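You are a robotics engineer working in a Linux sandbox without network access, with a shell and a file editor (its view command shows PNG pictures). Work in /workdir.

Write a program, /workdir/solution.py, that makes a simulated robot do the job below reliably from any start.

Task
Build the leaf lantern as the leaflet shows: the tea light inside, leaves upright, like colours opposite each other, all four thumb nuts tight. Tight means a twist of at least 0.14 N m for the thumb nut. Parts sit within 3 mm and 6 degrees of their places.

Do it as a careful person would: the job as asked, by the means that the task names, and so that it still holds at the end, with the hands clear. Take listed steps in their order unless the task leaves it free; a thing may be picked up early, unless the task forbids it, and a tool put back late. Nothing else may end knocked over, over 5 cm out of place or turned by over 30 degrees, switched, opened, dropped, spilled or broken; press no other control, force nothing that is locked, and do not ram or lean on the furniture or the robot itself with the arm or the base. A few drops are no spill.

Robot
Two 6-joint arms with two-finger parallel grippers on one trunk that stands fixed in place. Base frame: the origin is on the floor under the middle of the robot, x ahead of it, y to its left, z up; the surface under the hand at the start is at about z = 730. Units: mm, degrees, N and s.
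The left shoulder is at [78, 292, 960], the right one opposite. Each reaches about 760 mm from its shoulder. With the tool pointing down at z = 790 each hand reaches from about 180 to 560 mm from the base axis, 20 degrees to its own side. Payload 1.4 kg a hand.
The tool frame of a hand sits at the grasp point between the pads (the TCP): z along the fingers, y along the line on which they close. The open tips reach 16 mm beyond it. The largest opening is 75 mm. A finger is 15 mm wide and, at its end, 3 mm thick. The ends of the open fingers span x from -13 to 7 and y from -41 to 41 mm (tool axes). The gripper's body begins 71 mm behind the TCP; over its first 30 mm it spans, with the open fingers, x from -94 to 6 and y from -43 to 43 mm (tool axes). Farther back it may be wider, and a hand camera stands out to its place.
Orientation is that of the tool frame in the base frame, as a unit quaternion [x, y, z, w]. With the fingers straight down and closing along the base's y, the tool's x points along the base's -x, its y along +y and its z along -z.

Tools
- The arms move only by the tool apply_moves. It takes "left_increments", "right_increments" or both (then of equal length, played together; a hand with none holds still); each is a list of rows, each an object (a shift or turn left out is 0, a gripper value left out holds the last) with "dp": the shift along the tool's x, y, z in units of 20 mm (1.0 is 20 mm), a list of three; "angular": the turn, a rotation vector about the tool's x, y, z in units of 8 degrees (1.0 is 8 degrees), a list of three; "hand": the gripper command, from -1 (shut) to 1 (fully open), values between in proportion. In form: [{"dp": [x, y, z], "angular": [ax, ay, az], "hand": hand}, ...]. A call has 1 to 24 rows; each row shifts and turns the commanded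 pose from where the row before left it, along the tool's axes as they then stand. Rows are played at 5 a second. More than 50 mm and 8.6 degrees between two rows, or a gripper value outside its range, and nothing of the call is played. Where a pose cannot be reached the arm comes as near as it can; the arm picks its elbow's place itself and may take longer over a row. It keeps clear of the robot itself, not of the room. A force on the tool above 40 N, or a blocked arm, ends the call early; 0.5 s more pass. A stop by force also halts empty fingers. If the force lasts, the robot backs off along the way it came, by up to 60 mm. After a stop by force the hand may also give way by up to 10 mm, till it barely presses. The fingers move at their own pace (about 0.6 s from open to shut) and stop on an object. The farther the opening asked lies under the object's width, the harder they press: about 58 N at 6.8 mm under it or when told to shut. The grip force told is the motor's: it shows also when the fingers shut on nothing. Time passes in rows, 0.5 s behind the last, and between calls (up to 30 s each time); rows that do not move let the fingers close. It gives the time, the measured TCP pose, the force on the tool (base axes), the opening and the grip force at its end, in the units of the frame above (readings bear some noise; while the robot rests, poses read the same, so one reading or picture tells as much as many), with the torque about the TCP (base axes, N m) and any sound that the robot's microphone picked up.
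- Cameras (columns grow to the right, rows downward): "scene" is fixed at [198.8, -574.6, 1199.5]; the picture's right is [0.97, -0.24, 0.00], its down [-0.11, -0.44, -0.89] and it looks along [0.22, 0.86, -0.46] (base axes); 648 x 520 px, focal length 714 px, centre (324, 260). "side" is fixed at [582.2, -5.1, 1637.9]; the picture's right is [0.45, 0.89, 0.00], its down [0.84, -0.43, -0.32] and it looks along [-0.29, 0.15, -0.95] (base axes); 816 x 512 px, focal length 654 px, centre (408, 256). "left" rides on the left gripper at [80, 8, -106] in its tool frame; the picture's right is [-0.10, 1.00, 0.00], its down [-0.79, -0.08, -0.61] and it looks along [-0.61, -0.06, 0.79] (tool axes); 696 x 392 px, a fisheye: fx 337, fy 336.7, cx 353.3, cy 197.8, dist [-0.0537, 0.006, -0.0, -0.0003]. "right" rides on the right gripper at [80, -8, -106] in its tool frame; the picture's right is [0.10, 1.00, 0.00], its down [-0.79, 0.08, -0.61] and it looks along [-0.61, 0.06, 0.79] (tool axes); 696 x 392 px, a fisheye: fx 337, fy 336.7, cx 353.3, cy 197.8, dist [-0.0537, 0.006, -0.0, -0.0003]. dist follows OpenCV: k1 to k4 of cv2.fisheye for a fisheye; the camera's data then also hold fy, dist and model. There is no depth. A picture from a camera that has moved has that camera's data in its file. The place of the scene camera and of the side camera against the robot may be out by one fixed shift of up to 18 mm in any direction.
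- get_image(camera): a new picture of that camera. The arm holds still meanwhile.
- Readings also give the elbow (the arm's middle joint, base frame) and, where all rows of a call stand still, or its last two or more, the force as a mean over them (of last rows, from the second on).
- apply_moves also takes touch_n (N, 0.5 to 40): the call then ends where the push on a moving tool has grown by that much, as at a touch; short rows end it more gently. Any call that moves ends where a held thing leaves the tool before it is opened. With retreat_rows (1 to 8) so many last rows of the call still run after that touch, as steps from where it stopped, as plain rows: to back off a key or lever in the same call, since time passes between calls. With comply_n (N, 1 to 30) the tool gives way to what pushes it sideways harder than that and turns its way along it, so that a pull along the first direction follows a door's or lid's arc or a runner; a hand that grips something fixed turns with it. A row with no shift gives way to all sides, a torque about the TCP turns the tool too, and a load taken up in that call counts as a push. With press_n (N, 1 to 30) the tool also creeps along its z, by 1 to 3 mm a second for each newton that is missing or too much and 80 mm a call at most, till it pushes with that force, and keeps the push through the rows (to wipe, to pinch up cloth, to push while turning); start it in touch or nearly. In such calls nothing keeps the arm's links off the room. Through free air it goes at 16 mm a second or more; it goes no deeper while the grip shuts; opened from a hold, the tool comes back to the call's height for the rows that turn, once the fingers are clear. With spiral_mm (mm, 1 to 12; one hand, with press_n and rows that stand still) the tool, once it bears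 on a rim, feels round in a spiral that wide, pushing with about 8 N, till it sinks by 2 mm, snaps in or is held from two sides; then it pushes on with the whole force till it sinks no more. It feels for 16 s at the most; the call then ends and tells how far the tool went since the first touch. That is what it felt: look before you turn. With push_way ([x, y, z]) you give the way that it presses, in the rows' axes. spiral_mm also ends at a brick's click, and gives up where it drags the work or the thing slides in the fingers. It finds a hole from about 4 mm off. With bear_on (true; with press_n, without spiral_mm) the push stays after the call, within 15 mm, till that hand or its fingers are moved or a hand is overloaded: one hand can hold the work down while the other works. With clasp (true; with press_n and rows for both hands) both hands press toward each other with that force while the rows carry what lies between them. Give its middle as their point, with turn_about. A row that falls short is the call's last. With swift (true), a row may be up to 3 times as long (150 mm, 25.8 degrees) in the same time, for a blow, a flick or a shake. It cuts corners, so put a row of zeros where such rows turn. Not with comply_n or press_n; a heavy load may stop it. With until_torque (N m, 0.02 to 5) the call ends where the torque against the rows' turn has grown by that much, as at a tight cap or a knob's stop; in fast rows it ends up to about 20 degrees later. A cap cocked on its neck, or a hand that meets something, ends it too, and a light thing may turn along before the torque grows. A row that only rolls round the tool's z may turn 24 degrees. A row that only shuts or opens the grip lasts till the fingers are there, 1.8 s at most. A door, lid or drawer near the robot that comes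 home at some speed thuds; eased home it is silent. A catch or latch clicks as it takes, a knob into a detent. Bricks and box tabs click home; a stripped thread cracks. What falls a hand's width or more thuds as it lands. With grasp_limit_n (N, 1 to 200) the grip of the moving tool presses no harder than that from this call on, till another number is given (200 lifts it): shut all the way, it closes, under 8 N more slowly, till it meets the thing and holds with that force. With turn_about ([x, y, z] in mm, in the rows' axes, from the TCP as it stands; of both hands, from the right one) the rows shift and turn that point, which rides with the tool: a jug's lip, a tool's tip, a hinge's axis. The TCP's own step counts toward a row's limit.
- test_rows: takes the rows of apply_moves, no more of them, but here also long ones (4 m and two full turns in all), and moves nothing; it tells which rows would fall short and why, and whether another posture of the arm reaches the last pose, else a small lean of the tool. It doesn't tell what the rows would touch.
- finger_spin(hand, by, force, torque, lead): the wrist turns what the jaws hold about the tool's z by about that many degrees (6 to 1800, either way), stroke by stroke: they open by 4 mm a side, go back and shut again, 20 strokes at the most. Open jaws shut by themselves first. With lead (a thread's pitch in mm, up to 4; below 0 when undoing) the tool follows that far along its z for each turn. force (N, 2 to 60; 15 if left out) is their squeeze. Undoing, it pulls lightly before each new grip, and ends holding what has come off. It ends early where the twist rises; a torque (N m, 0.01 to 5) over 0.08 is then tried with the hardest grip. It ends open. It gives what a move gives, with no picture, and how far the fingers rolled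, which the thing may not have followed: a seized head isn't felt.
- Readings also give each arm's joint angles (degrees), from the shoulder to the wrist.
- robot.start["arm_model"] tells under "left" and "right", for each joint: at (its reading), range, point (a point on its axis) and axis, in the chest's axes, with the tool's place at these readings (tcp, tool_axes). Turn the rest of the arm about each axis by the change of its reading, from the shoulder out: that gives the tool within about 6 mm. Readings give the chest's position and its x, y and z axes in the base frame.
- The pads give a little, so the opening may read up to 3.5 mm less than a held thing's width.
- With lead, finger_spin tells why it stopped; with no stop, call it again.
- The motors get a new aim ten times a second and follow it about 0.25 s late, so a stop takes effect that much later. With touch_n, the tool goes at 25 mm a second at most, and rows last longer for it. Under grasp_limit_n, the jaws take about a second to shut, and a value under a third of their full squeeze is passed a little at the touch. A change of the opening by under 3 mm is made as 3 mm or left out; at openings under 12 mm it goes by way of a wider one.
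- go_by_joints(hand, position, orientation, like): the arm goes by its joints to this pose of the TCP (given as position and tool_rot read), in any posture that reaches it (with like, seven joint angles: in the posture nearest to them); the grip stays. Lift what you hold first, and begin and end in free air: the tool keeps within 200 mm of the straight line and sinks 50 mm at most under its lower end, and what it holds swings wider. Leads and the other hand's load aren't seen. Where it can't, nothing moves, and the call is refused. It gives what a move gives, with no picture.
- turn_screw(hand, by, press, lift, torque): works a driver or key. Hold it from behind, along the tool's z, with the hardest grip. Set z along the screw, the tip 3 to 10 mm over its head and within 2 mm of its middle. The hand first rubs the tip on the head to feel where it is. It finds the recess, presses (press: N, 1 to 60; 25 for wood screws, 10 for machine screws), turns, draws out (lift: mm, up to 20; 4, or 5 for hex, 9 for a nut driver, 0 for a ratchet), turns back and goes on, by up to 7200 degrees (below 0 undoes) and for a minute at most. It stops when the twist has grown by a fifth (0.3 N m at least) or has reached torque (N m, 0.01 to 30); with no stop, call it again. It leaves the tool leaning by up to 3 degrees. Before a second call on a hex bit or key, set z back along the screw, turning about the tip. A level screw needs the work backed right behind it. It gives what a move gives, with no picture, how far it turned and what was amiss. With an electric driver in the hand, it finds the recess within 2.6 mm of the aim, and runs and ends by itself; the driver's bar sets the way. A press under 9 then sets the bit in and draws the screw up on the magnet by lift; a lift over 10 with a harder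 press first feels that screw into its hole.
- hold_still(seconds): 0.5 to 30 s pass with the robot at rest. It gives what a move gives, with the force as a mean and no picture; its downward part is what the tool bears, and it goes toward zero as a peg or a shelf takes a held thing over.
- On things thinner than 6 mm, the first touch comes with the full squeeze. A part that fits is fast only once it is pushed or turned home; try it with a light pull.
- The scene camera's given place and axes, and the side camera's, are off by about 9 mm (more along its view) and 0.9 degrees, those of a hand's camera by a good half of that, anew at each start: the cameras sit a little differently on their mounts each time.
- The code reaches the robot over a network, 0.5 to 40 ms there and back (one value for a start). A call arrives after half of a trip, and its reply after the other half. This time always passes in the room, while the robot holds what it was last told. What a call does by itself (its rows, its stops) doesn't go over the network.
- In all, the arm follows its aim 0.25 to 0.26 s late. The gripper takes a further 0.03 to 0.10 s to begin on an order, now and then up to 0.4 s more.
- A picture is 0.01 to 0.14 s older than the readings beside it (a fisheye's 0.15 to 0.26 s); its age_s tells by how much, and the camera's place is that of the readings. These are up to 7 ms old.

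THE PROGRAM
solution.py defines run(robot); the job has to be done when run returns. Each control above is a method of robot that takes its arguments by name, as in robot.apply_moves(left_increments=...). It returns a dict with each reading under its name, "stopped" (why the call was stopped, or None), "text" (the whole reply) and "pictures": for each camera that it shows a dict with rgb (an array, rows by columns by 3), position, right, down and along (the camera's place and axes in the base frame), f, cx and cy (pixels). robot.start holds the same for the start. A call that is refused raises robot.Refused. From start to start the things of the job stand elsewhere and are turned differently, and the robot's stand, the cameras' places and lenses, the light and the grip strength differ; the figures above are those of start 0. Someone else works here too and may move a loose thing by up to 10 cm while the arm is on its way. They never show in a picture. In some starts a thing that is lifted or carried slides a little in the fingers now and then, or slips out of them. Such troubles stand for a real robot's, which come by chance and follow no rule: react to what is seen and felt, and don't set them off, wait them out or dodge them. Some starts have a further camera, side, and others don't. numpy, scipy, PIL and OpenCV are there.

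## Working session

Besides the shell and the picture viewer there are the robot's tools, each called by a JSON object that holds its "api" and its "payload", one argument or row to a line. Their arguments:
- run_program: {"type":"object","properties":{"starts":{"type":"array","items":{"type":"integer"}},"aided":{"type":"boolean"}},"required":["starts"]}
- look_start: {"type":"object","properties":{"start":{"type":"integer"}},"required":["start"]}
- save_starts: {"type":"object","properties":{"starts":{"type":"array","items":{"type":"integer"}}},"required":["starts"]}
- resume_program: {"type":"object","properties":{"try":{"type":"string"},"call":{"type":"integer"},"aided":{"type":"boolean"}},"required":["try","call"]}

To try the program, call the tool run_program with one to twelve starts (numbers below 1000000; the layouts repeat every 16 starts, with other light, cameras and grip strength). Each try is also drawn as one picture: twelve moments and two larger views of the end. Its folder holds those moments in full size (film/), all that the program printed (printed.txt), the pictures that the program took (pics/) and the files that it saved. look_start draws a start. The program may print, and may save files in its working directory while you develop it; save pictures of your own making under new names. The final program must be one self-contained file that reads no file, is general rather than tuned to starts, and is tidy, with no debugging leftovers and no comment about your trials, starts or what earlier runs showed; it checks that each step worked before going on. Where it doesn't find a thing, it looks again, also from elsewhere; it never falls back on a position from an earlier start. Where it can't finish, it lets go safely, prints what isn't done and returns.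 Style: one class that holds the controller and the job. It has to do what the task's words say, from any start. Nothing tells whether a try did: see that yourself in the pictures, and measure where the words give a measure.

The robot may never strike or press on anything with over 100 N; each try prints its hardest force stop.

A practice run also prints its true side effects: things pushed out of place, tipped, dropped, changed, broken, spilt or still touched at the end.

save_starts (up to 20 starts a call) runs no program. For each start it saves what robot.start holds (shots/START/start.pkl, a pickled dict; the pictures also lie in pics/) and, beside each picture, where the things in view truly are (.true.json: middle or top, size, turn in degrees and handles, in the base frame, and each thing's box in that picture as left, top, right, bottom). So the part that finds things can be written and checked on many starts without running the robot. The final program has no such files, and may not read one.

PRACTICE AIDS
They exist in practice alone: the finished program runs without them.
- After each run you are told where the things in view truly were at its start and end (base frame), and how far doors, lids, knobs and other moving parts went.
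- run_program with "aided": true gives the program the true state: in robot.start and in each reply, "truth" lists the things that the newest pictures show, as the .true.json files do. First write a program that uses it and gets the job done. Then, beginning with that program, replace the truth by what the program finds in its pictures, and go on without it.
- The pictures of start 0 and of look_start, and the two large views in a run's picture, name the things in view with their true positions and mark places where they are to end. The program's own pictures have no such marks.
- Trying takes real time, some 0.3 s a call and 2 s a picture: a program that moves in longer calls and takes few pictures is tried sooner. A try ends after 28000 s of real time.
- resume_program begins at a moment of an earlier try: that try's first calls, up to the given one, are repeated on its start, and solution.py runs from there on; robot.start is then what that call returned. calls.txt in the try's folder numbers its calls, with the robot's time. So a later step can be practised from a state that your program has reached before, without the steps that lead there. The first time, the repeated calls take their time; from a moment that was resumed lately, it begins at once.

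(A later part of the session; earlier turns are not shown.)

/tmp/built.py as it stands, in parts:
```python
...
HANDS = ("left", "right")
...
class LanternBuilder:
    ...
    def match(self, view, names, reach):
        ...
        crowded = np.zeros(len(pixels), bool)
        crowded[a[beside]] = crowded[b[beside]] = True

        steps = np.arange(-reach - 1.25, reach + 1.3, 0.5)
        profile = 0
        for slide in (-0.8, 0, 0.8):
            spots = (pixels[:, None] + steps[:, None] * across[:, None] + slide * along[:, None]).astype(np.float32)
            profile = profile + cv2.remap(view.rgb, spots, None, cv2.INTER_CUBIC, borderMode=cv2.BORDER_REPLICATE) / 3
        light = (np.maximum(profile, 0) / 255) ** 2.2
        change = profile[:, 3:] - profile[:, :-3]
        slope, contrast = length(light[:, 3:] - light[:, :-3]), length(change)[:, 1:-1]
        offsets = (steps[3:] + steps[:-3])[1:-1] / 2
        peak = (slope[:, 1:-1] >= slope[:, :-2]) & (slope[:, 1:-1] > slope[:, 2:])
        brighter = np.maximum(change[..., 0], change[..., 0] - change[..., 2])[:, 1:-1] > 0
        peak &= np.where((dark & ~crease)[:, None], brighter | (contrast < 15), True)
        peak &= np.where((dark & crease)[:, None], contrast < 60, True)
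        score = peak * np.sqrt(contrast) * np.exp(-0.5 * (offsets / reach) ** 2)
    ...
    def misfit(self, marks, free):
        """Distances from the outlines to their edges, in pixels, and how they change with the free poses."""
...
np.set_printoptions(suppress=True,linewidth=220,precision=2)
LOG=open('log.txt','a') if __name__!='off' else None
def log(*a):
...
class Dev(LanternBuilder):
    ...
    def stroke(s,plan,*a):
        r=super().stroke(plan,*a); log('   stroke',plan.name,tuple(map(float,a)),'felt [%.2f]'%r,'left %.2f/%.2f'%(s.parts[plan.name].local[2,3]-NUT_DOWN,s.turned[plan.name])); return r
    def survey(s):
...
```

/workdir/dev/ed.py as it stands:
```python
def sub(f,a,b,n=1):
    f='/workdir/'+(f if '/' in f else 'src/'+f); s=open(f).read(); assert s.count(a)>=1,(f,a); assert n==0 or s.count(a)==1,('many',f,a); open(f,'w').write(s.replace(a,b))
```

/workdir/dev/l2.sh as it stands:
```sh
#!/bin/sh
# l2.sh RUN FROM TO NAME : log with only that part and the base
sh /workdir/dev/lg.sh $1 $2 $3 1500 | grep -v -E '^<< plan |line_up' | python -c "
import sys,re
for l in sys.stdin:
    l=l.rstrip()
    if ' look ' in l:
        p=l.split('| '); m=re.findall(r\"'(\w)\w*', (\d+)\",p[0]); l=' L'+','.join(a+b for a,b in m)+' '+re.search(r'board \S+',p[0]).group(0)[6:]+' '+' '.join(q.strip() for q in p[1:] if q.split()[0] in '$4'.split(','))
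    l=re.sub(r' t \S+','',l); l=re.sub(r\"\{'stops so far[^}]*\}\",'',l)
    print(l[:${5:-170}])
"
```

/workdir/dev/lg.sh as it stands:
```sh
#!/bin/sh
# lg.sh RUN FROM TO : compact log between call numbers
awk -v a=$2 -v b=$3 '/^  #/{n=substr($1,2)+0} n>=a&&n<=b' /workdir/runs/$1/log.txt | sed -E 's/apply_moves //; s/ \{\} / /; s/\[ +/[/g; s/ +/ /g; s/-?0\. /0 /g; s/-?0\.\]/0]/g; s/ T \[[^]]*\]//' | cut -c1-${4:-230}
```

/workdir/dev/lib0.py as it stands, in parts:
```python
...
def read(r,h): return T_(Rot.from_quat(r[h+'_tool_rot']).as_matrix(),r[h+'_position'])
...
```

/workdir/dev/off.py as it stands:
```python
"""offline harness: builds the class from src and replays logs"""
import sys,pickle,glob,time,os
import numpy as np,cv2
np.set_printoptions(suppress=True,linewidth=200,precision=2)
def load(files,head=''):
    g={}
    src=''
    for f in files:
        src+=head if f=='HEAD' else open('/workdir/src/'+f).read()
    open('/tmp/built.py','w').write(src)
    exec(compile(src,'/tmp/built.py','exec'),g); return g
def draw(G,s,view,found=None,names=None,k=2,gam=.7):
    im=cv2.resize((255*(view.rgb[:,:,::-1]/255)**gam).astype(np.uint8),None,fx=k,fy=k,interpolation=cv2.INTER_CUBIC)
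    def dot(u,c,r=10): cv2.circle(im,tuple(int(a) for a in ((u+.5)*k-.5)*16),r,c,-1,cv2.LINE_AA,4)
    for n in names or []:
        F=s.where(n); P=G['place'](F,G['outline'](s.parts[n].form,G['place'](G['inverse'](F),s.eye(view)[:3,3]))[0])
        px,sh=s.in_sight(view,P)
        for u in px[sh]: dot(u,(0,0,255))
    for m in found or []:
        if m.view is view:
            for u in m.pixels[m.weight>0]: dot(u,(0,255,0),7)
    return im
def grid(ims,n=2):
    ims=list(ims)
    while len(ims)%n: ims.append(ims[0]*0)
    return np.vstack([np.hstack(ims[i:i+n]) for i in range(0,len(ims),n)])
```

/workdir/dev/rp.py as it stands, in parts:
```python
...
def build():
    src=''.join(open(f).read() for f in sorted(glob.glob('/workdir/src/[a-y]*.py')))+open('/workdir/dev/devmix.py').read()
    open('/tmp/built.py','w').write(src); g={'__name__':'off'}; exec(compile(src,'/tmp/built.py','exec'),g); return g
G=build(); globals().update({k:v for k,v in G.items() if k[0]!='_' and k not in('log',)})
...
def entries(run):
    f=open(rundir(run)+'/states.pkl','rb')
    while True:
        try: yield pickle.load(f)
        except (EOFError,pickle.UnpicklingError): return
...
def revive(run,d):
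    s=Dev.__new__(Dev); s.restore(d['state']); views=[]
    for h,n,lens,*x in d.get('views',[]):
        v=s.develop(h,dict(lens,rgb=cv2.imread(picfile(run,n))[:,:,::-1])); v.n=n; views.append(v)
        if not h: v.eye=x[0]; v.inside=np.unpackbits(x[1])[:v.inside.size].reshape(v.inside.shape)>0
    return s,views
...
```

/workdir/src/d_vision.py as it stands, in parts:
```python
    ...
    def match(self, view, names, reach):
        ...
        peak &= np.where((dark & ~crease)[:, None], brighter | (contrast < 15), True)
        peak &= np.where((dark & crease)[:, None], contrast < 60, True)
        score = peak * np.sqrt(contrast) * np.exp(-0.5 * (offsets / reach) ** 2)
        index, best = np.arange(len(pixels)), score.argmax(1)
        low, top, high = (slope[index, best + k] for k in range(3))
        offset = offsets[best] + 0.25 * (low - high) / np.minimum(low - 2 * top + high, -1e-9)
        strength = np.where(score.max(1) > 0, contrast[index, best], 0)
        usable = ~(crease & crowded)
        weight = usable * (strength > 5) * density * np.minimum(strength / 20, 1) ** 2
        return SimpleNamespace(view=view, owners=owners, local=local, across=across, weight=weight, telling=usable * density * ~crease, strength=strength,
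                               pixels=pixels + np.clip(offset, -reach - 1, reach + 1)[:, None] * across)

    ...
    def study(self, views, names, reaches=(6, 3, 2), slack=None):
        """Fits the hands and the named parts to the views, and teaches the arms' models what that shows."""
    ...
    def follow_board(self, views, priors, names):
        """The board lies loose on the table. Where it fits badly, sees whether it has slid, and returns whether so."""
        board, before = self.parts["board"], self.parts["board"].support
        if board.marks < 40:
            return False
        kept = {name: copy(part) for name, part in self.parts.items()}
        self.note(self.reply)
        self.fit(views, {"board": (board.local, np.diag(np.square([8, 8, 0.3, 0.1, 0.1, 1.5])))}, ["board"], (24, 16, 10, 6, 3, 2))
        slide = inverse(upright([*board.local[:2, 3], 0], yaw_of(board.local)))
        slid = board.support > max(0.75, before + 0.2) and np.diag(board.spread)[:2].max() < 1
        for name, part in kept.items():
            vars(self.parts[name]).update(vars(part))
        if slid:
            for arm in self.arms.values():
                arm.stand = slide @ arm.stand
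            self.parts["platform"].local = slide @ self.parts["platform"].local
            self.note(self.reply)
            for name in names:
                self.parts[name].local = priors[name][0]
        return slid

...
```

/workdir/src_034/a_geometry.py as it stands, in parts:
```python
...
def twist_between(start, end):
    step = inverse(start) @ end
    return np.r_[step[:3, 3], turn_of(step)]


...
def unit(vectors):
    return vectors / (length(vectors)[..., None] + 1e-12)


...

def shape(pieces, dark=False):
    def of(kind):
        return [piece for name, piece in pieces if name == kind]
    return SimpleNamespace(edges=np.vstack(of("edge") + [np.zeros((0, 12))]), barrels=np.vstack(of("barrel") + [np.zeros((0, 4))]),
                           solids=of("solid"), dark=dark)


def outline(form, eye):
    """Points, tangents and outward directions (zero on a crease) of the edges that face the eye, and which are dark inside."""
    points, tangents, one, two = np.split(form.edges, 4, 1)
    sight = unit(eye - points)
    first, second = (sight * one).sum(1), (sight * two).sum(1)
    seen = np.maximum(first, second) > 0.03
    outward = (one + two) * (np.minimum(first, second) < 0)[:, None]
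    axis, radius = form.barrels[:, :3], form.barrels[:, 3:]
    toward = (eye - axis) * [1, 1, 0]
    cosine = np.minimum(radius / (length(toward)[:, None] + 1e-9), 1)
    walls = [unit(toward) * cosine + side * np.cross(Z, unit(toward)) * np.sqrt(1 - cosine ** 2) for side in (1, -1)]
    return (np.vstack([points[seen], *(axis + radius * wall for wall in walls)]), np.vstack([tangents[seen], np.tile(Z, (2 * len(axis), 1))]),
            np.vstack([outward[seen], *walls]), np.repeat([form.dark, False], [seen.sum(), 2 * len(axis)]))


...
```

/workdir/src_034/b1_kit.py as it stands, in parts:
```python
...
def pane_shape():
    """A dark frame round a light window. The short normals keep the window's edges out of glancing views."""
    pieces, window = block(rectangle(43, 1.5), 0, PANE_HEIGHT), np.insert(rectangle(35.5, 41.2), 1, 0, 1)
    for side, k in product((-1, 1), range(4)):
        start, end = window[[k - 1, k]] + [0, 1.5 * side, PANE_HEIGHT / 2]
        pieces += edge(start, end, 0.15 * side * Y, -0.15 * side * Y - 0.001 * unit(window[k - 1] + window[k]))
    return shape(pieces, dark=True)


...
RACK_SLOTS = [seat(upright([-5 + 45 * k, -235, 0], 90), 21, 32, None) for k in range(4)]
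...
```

View /workdir/v/a.png

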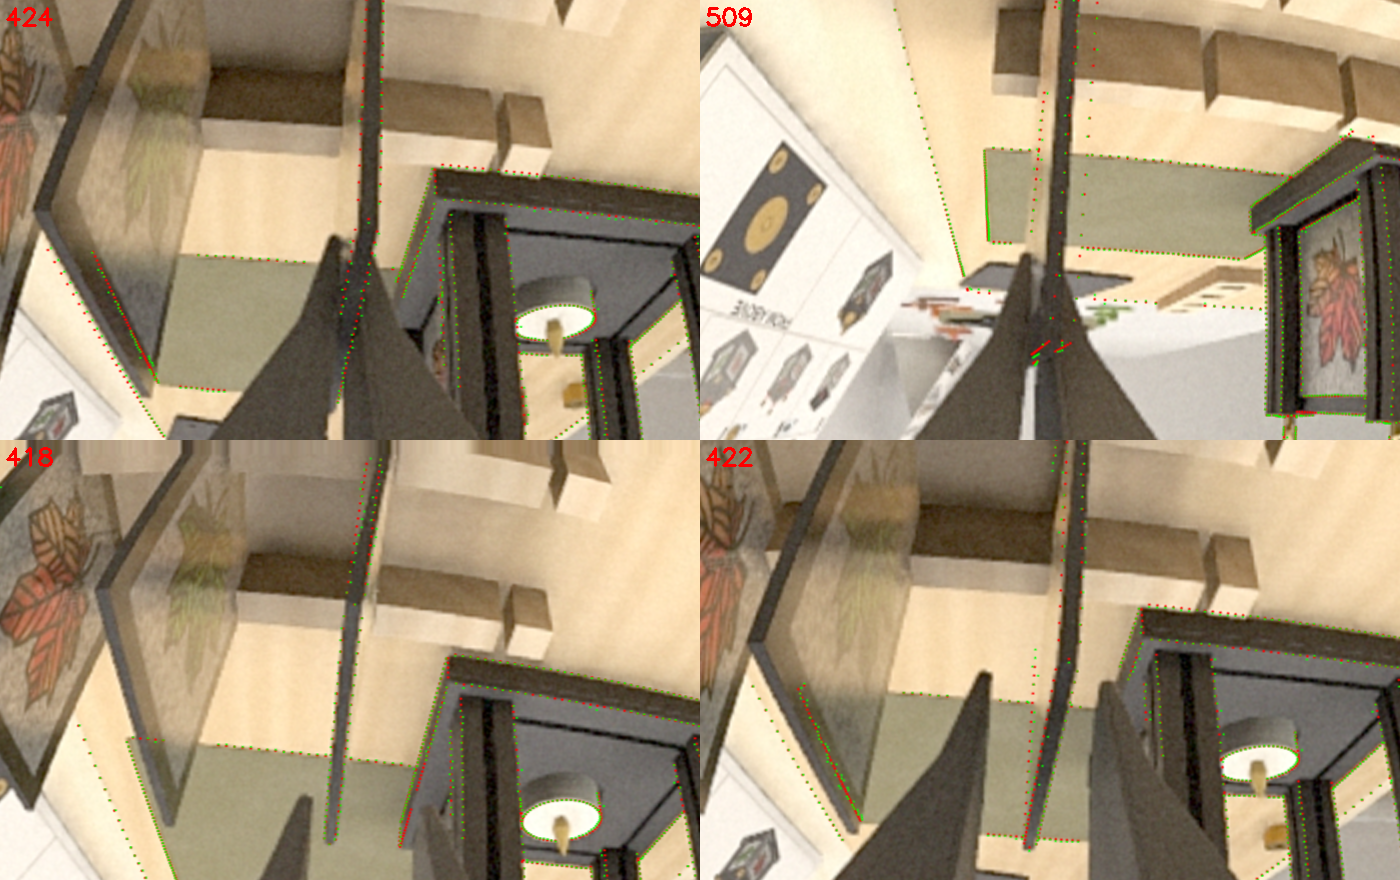

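View /workdir/v/b.png

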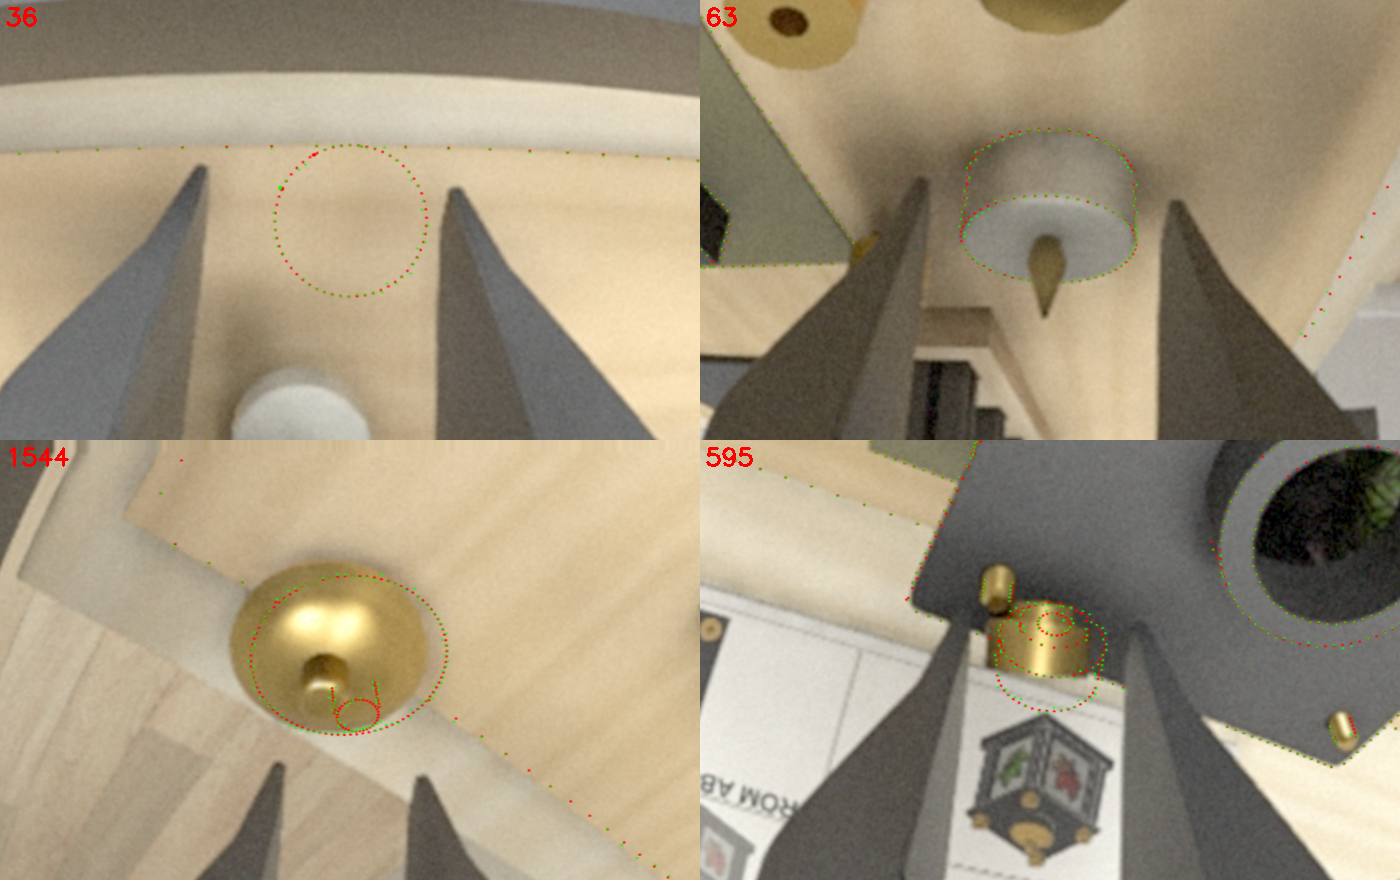

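```bash
cd /workdir/dev; python - <<'E'
from ed import sub
sub('d_vision.py','''telling=usable * density * ~crease, strength=strength,
''','''telling=usable * density * ~crease,
''')
sub('d_vision.py','(strength > 5) * density','(strength > max(5, 2 * view.grain)) * density')
sub('a_geometry.py','''def shape(pieces, dark=False):
''','''def shape(pieces, dark=False, gloss=0.0):
    """Faces across y mirror their surroundings, and so do not show, where the sine of the angle of view is under gloss."""
''')
sub('a_geometry.py','solids=of("solid"), dark=dark)','solids=of("solid"), dark=dark, gloss=gloss)')
sub('a_geometry.py','''    sight = unit(eye - points)
''','''    sight = unit(eye - points)
    sight[:, 1] *= np.abs(sight[:, 1]) > form.gloss
''')
sub('a_geometry.py','(np.minimum(first, second) < 0)','(np.minimum(first, second) < 1e-6)')
sub('b1_kit.py','''    """A dark frame round a light window. The short normals keep the window's edges out of glancing views."""''','''    """A dark frame round a light window."""''')
sub('b1_kit.py','''0.15 * side * Y, -0.15 * side * Y - 0.001 * unit(window[k - 1] + window[k]))
    return shape(pieces, dark=True)''','''side * Y, -side * Y - 0.001 * unit(window[k - 1] + window[k]))
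    return shape(pieces, dark=True, gloss=0.3)''')
sub('d_vision.py','board.support > max(0.75, before + 0.2)','board.support > 0.85')
sub('d_vision.py','board, before = self.parts["board"], self.parts["board"].support','board = self.parts["board"]')
E
cat > t15.py <<'E'
from rp import *
# support of rack panes / held panes / dome with the present matcher
R={}
for run in sys.argv[1:]:
    for k,d in enumerate(entries(run)):
        if d['tag']!='study' or not d['views'][0][0]: continue
        n=d['names'][0]; kind=n.rstrip('0123'); par=d['state']['parts'][n]['parent']
        if kind not in('pane','dome') or par=='base': continue
        s,views=revive(run,d)
        if kind=='pane' and not par:
            s.parts[n].rest=RACK_SLOTS[int(n[-1])].frame; d['slack'] and d['slack'].update({n:d['slack'][n]*[1,1,1,2,1,1]})
        f=s.study(views,d['names'],d['reaches'],d['slack']); p=s.parts[n]
        R.setdefault((kind,bool(par),len(views)),[]).append(p.support)
        if p.support<.6: print(run[-2:],views[0].n,n,par,'%.2f/%d'%(p.support,p.marks),twist_between(p.rest,p.local) if p.rest is not None else '')
for k in sorted(R): print(k,len(R[k]),np.percentile(R[k],[5,20,50,80]))
E
(python t15.py 034_start8{0,1,4,5,6,9} > /tmp/o1 &  python t15.py 034_start9{0,1,2,3,4,5} > /tmp/o2; wait); cat /tmp/o1 /tmp/o2
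```

```text
85 1546 dome None 0.59/70 
85 1548 dome None 0.38/71 
86 1544 dome None 0.32/88 [-1.86 -0.84 -1.9   0.14  4.92 -0.13]
86 1546 dome None 0.29/79 [-0.27  0.09 -0.27 -0.23  0.52  0.  ]
('dome', False, 1) 31 [0.35 0.66 0.75 0.8 ]
('dome', True, 1) 12 [0.71 0.72 0.8  0.83]
('dome', True, 2) 52 [0.71 0.74 0.76 0.78]
('pane', False, 1) 96 [0.9  0.94 0.98 0.99]
('pane', True, 1) 24 [0.89 0.92 0.95 1.  ]
('pane', True, 2) 219 [0.91 0.95 0.97 0.99]
90 367 pane0 None 0.55/43 [-1.05  3.84 -0.    1.31 -0.    0.58]
90 367 pane0 None 0.25/43 [-0.66  0.16  0.   -3.13 -0.   -0.21]
90 369 pane0 None 0.22/49 [-0.12  0.35 -0.   -3.34  0.   -0.61]
90 371 pane0 None 0.20/55 [-0.18 -0.43 -0.   -3.92 -0.   -0.72]
90 418 pane1 None 0.29/95 [ 2.5   2.57  0.    0.65  0.01 -0.57]
90 424 pane1 None 0.41/68 [ 1.1   0.07  0.    1.88  0.   -0.29]
90 462 pane2 None 0.30/106 [ 0.77 -0.75 -0.   -1.7  -0.   -0.77]
90 502 pane3 None 0.16/67 [ 0.29  0.77 -0.   -1.92  0.    1.14]
90 504 pane3 None 0.27/66 [-0.18  0.29  0.   -0.11 -0.   -0.35]
90 506 pane3 None 0.29/61 [-0.1   0.06 -0.   -0.84 -0.    0.08]
90 509 pane3 None 0.52/50 [ 0.14 -0.14  0.    0.17  0.    0.28]
90 509 pane3 None 0.31/50 [-0.18 -0.22 -0.   -0.48 -0.    0.04]
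90 1491 dome None 0.54/67 
90 1493 dome right 0.53/67 
92 381 pane0 None 0.26/90 [-0.36  1.32 -0.   -1.03  0.   -1.38]
92 438 pane1 None 0.37/94 [ 0.12  1.23  0.   -0.43  0.   -1.66]
92 445 pane1 None 0.25/81 [-0.19  0.08 -0.    2.66  0.    0.26]
92 445 pane1 None 0.15/82 [-0.25 -0.41  0.    2.19 -0.    0.7 ]
92 479 pane2 None 0.31/95 [ 0.94 -0.46  0.   -2.32 -0.01  1.23]
92 528 pane3 None 0.26/99 [ 0.25  0.38 -0.   -2.57 -0.01  0.47]
92 530 pane3 None 0.37/105 [-0.24 -0.22 -0.    5.03  0.   -0.23]
95 379 pane0 None 0.20/84 [ 2.16 -1.9   0.   -3.85  0.    3.05]
95 482 pane2 None 0.31/92 [-0.1  -1.27  0.01 -3.29 -0.   -0.48]
95 537 pane3 None 0.29/81 [ 1.62 -0.1  -0.   -3.24  0.01 -0.28]
95 1546 dome None 0.53/69 [-0.36  0.18  1.53  0.96 -0.09 -0.  ]
95 1546 dome None 0.52/68 [-0.42  0.22  1.5   0.99  0.13  0.  ]
('dome', False, 1) 22 [0.53 0.63 0.75 0.81]
('dome', True, 1) 6 [0.55 0.61 0.71 0.89]
('dome', True, 2) 43 [0.62 0.68 0.72 0.75]
('pane', False, 1) 110 [0.25 0.59 0.94 0.99]
('pane', True, 1) 23 [0.93 0.93 0.96 0.99]
('pane', True, 2) 226 [0.91 0.93 0.96 0.98]
```

```bash
cd /workdir/dev; python rp.py 034_start90 ../v/a.png 367,2,pane0,70 371,2,pane0,70 462,2,pane2,70 502,2,pane3,70; python rp.py 034_start95 ../v/b.png 379,2,pane0,70 482,2,pane2,70 537,2,pane3,70 1546,2,dome; sh lg.sh 034_start90 366 372 420
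```

```text
 #366 right 6 t 397.3 w 22.1 F [-1.9, -0.3, 0.2] 
 look [('right', 367)] board 0.96 right [0.3 -0.16 -0.19 0.04 0.03 0.12] | pane0 0.50/21 [-1.07 -0.86 0.07 0.32 0 -0.03] | base 0.91/133 [-0.34 0.73 0.37 -0.08 -0.1 0.14] | post0 0.91/28 [0.02 0.05 -0.2 0.02 0.05 0.4 ] | post1 0.96/25 [0.26 0.18 -0.02 -0.03 0.05 -0.51] | post2 1.00/61 [-0.01 -0.17 0.16 -0.07 -0.02 0.02] | post3 1.00/32 [0.16 -0.25 -0.02 0.13 0.08 -0.01] | light 0.95/18 [0.19 -0.04 0.17 -0.09 -0.17 0 
<< regain pane0 True 0.3s
 look [('right', 367)] board 0.96 right [-0.09 0.01 -0.02 0 0 0.01] | pane0 0.74/37 [0.11 0.01 0 -0.14 0 0.24] | base 0.91/131 [0.04 -0.03 0.16 -0.01 -0.01 -0.02] | post0 0.89/28 [0.03 0 -0.04 0 -0.01 0.01] | post1 0.96/26 [-0.01 -0.01 -0.04 0 0 -0.01] | post2 1.00/61 [0 0.03 -0.06 -0.02 0.01 0.02] | post3 1.00/32 [0 0 0 0 0 0.01] | light 0.95/18 [-0.01 -0.01 -0.02 0.01 0 0 ]
 #368 right 2 t 398.8 w 22.1 F [-0.5, -0.2, 0.5] 
 look [('right', 369)] board 0.99 right [0.01 0.04 0 -0.02 0.02 0 ] | pane0 0.74/38 [0.75 0.07 0 -0.11 0 0.05] | base 0.89/122 [-0.07 -0.11 -0.02 -0.04 -0.01 0.04] | post0 0.94/17 [-0.08 0.05 -0.05 -0.01 -0.03 0.09] | post1 1.00/20 [0.04 0.01 -0.07 0.01 0.01 0.12] | post2 0.97/65 [-0.02 -0.03 0.02 0.05 -0.03 -0.06] | post3 1.00/22 [0.02 0 0 0.02 -0.04 0.29] | light 0.87/16 [-0.15 0.04 0.05 0 -0.02 0 ]
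 #370 right 3 t 400.1 w 22.1 F [-0.1, 0.5, 0.3] 
 look [('right', 371)] board 0.94 right [-0.25 -0.06 -0.18 0.01 0 -0.01] | pane0 0.52/34 [0.49 0.23 0 0.08 0 0.42] | base 0.90/104 [0.03 0.13 0.05 0.06 0.09 0.11] | post0 1.00/17 [-0.12 0.03 0.03 -0.04 0 -0.09] | post1 0.71/11 [-0.02 0.03 0.2 -0.04 -0.02 -0.06] | post2 0.89/57 [0.04 0 -0.05 -0.01 0.05 0.14] | post3 1.00/9 [-0.04 0 0 0 -0.02 -0.29] | light 0.40/9 [-0.11 0.1 0.21 0.02 0 0 ]
<< regain pane0 True 0.3s
 look [('right', 371)] board 0.94 right [-0.08 0 -0.02 0 0.01 -0.01] | pane0 1.00/26 [-0.14 0 0 0.03 0 0.03] | base 0.90/107 [-0.02 0.07 0.03 0.02 0.01 0 ] | post0 1.00/17 [-0.04 -0.01 0.02 0 0.02 -0.04] | post1 0.71/11 [0 0 -0.01 0 0 0 ] | post2 0.89/57 [0 0 0 0 0 0] | post3 1.00/9 [0 0 0 0 0 0] | light 0.40/9 [0 0 0 0 0 0]
 #372 right 2 t 401.6 w 22.1 F [-1.7, -0.7, 0.4] 
```

View /workdir/v/a.png

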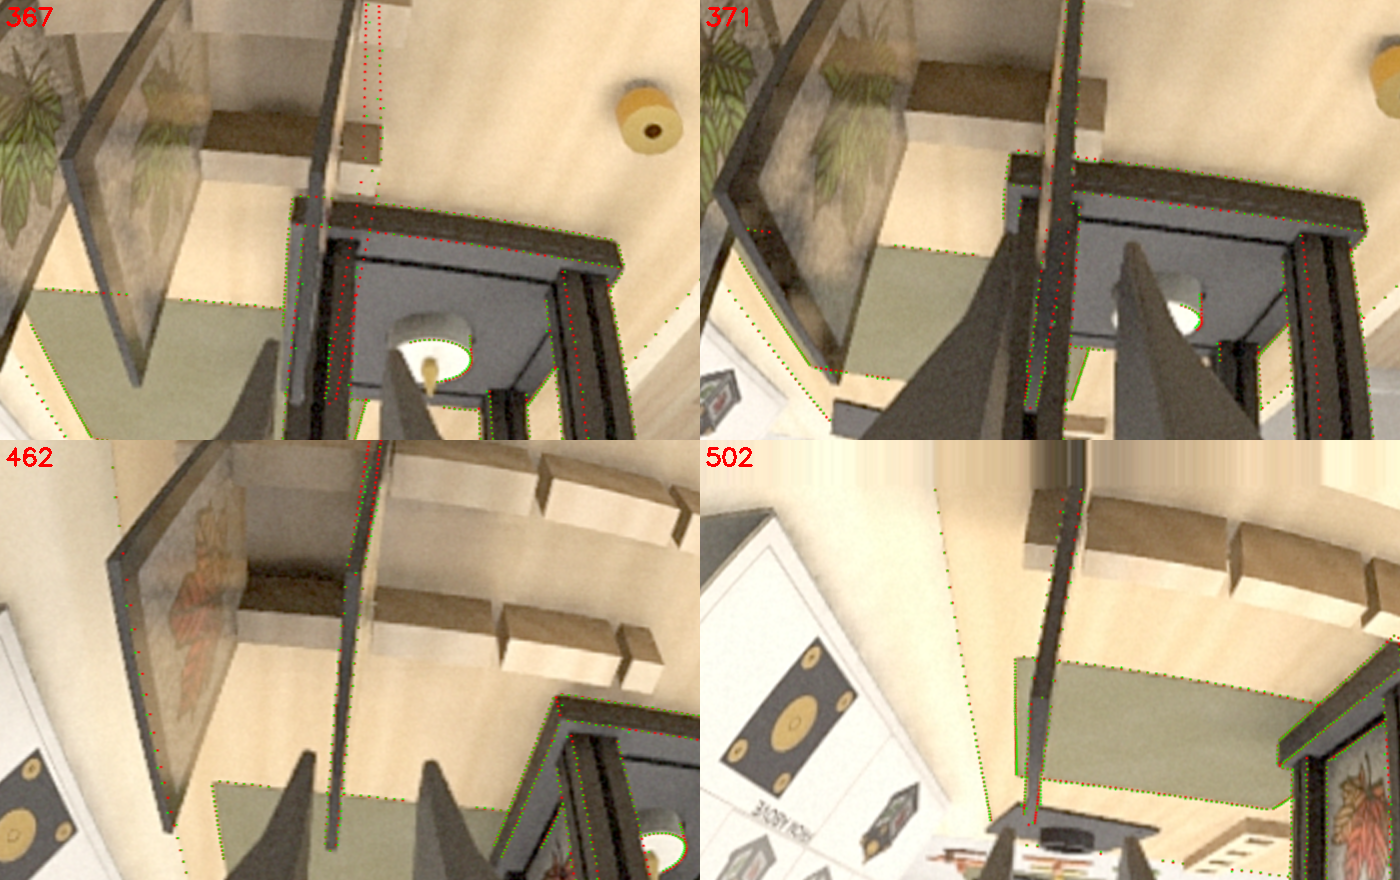

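View /workdir/v/b.png

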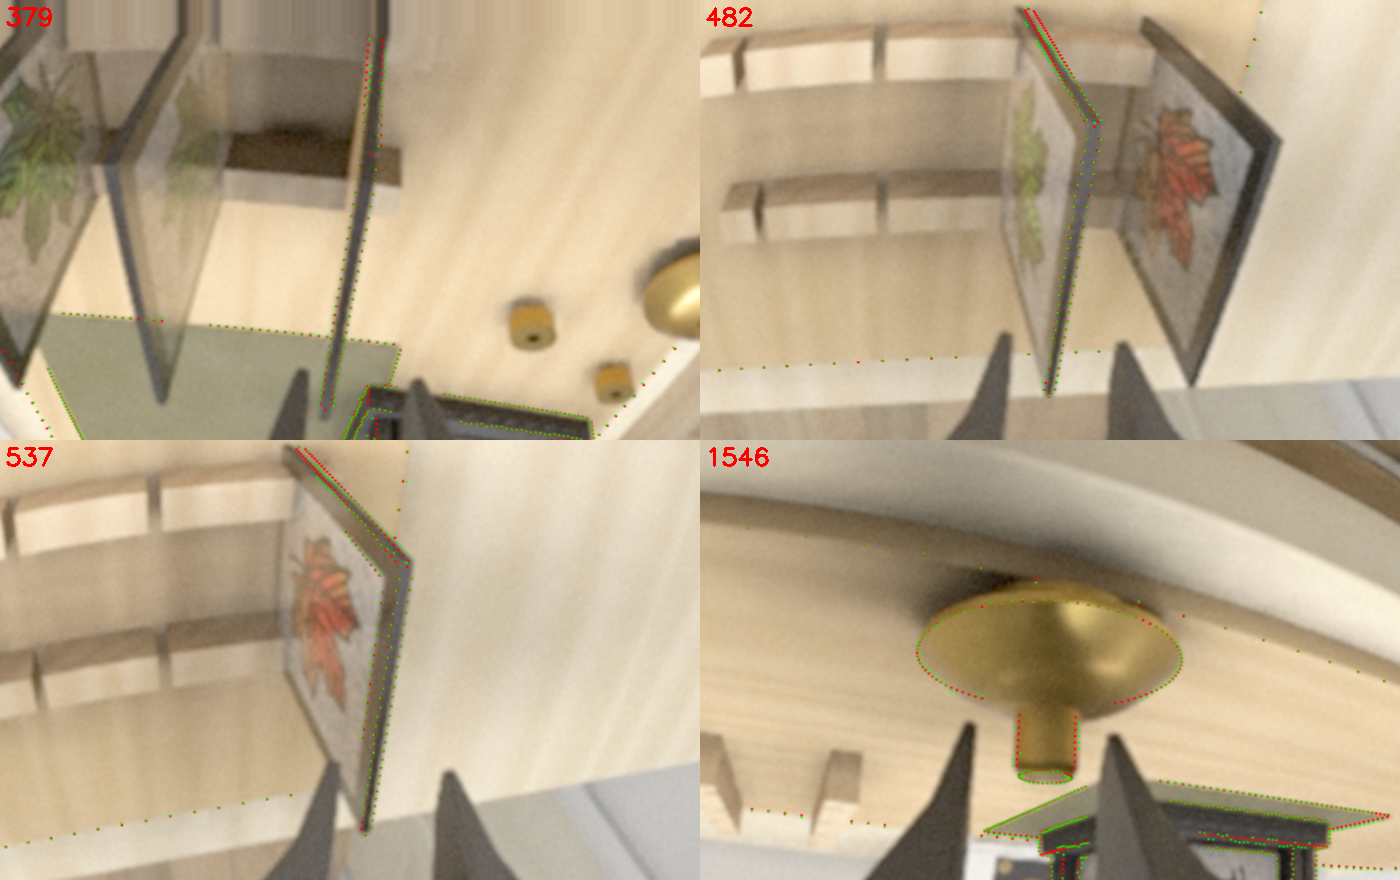

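```bash
cd /workdir/dev; cat > t16.py <<'E'
from rp import *
import rp
src=open('/tmp/built.py').read()
def variant(g_):
    g={'__name__':'off'}; exec(compile(src.replace('/ 255) ** 2.2','/ 255) ** %s'%g_).replace('telling=usable * density * ~crease,','telling=usable * density * ~crease, dk=dark&~crease,'),'v','exec'),g); return g['Dev']
V=[variant(x) for x in (2.2,1.5,1.0)]
for run in sys.argv[1:]:
    R={}
    for k,d in enumerate(entries(run)):
        if d['tag']!='study' or not d['views'][0][0]: continue
        n=d['names'][0]; kind=n.rstrip('0123'); par=d['state']['parts'][n]['parent']
        if not(kind=='pane' and not par or kind=='post' and k%3==0 and par in HANDS): continue
        for j,cls in enumerate(V):
            rp.Dev=cls; s,views=revive(run,pickle.loads(pickle.dumps(d))); f=s.study(views,d['names'],d['reaches'],d['slack'])
            for m in f:
                e=s.misfit(m,{n:0})[0]; own=(m.owners==n)&m.dk&(m.weight>.3)&(np.abs(e)<2.2)
                if own.sum()>15: R.setdefault((kind,m.view.hand),[[],[],[]])[j].append((-e[own].mean(),s.parts[n].support))
    print(run[-2:],*['%s %s '%(k[0],k[1][0])+' '.join('%.2f/%.2f'%tuple(np.median(x,0)) for x in v)+' |' for k,v in sorted(R.items()) if all(v)])
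E
(python t16.py 034_start8{0,1,4,6,9} > /tmp/o1 &  python t16.py 034_start9{0,2,3,5} > /tmp/o2; wait); cat /tmp/o1 /tmp/o2
```

```text
80 pane r 0.05/0.97 -0.07/0.97 -0.18/0.95 | post l 0.10/0.96 -0.06/0.96 -0.24/0.91 | post r 0.07/0.96 -0.13/0.98 -0.40/0.93 |
81 pane r 0.15/0.98 -0.04/0.98 -0.24/0.99 | post l 0.11/0.97 -0.08/0.97 -0.23/0.96 | post r 0.10/0.96 -0.15/0.97 -0.40/0.94 |
84 pane r 0.19/0.97 0.04/0.98 -0.07/0.99 | post l 0.06/0.99 -0.14/0.99 -0.39/0.97 | post r 0.07/0.98 -0.05/0.99 -0.19/0.97 |
86 pane r 0.17/0.97 -0.06/0.99 -0.27/0.98 | post l 0.06/0.97 -0.05/0.97 -0.18/0.95 | post r 0.07/0.97 -0.18/0.96 -0.39/0.94 |
89 pane r 0.17/0.98 0.03/1.00 -0.09/1.00 | post l 0.08/0.98 -0.02/0.99 -0.13/0.98 | post r 0.05/0.98 -0.01/0.99 -0.16/0.98 |
90 pane r 0.11/0.69 0.02/0.68 -0.01/0.69 | post l 0.07/0.98 -0.12/0.99 -0.31/0.99 | post r 0.14/0.98 0.02/0.99 -0.15/0.99 |
92 pane r 0.12/0.59 -0.06/0.59 -0.27/0.57 | post l 0.04/0.98 -0.07/0.96 -0.20/0.88 | post r 0.05/0.98 -0.19/0.96 -0.50/0.88 |
93 pane r 0.19/0.96 0.01/0.96 -0.17/0.97 | post l 0.07/0.98 -0.06/0.99 -0.22/0.96 | post r 0.10/0.98 -0.14/0.99 -0.33/0.97 |
95 pane r 0.16/0.76 -0.06/0.80 -0.24/0.77 | post l 0.11/0.98 -0.06/0.97 -0.23/0.92 | post r 0.05/0.98 -0.16/0.95 -0.48/0.92 |
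```

```bash
cd /workdir/dev; python rp.py 034_start95 ../v/a.png 379,5,pane0,98 482,4,pane2,90; python rp.py 034_start90 ../v/b.png 462,4,pane2,98 502,4,pane3,98; python - <<'E'
import cv2,numpy as np
cv2.imwrite('../v/a.png',np.vstack([cv2.imread('../v/a.png'),cv2.imread('../v/b.png')]))
E
sh l2.sh 034_start95 378 390 pane0;  sh l2.sh 034_start95 481 490 pane2
```

```text
 #378 right 7 w 21.6 F [-2.6, 0.6, 0.1]
 Lr379 0.80 pane0 0.50/87 [0.31 1.57 0.05 2.17 -0.01 -0.22]
<< regain pane0 True 0.3s
 Lr379 0.82 pane0 0.77/52 [-0.05 0.2 0 0.08 0 0.01]
 #380 right 2 w 21.6 F [-1.7, 0.6, 0.0]
 Lr381 0.96 pane0 0.62/87 [0 1.32 0 0.76 0 -0.11]
 #382 right 3 w 21.6 F [-2.5, 0.2, 0.3]
 Lr383 0.89 pane0 0.63/80 [0.69 1.33 0 0.89 0 -0.02]
 #384 right 2 w 21.6 F [-3.3, 0.1, 0.2]
 #385 right 2 w 21.6 F [1.8, -0.5, -0.4]
 #386 right 1 {'grasp_limit_n': 200} w 2.0 F [-2.1, -0.1, 1.2]
 Lr387 0.90 pane0 0.61/58 [-0.13 0.6 0 0.5 0 0.19]
 #388 right 5 w 2.0 F [0.7, 0.6, -0.9]
 Lr389 0.86 pane0 0.65/75 [-0.65 -0.66 0.4 0 0.97 0.45]
>> insert right pane0 seat<[50 0 11.] z[0 0 1.] yaw 90>
>> travel right <[-42.78 3.65 228.87] z[0.05 0.43 -0.9 ] yaw -95>
 #390 right 14 w 2.0 F [-1.4, 0.4, -0.9]
 Lr391,l392 0.97 pane0 0.99/212 [6.41 0.7 0.26 0.06 -1.14 -0.26]
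 #481 right 17 w 22.0 F [-2.3, 0.6, -0.3]
 Lr482 0.97 pane2 0.39/88 [0.42 -1.93 0.02 -0.64 -0.01 1.84]
<< regain pane2 True 0.3s
 Lr482 1.00 pane2 0.73/120 [-0.03 0.58 0 0.37 0 -0.1 ]
 #483 right 2 w 22.0 F [-0.7, 0.0, -0.4]
 Lr484 0.92 pane2 0.74/97 [-1.03 0.57 0 0.26 0 -0.18]
 #485 right 3 w 22.0 F [-4.6, -0.3, 0.3]
 Lr486 0.97 pane2 0.73/89 [-0.13 0.74 0 0.58 0 0 ]
 #487 right 2 w 22.0 F [1.6, 0.7, 0.0]
 #488 right 1 {'grasp_limit_n': 26} w 2.2 F [-3.9, 0.0, 2.4]
 #489 right 2 w 2.4 F [-3.3, 0.2, 2.2]
 #490 right 2 w 2.4 F [-5.3, 0.0, 3.2]
```

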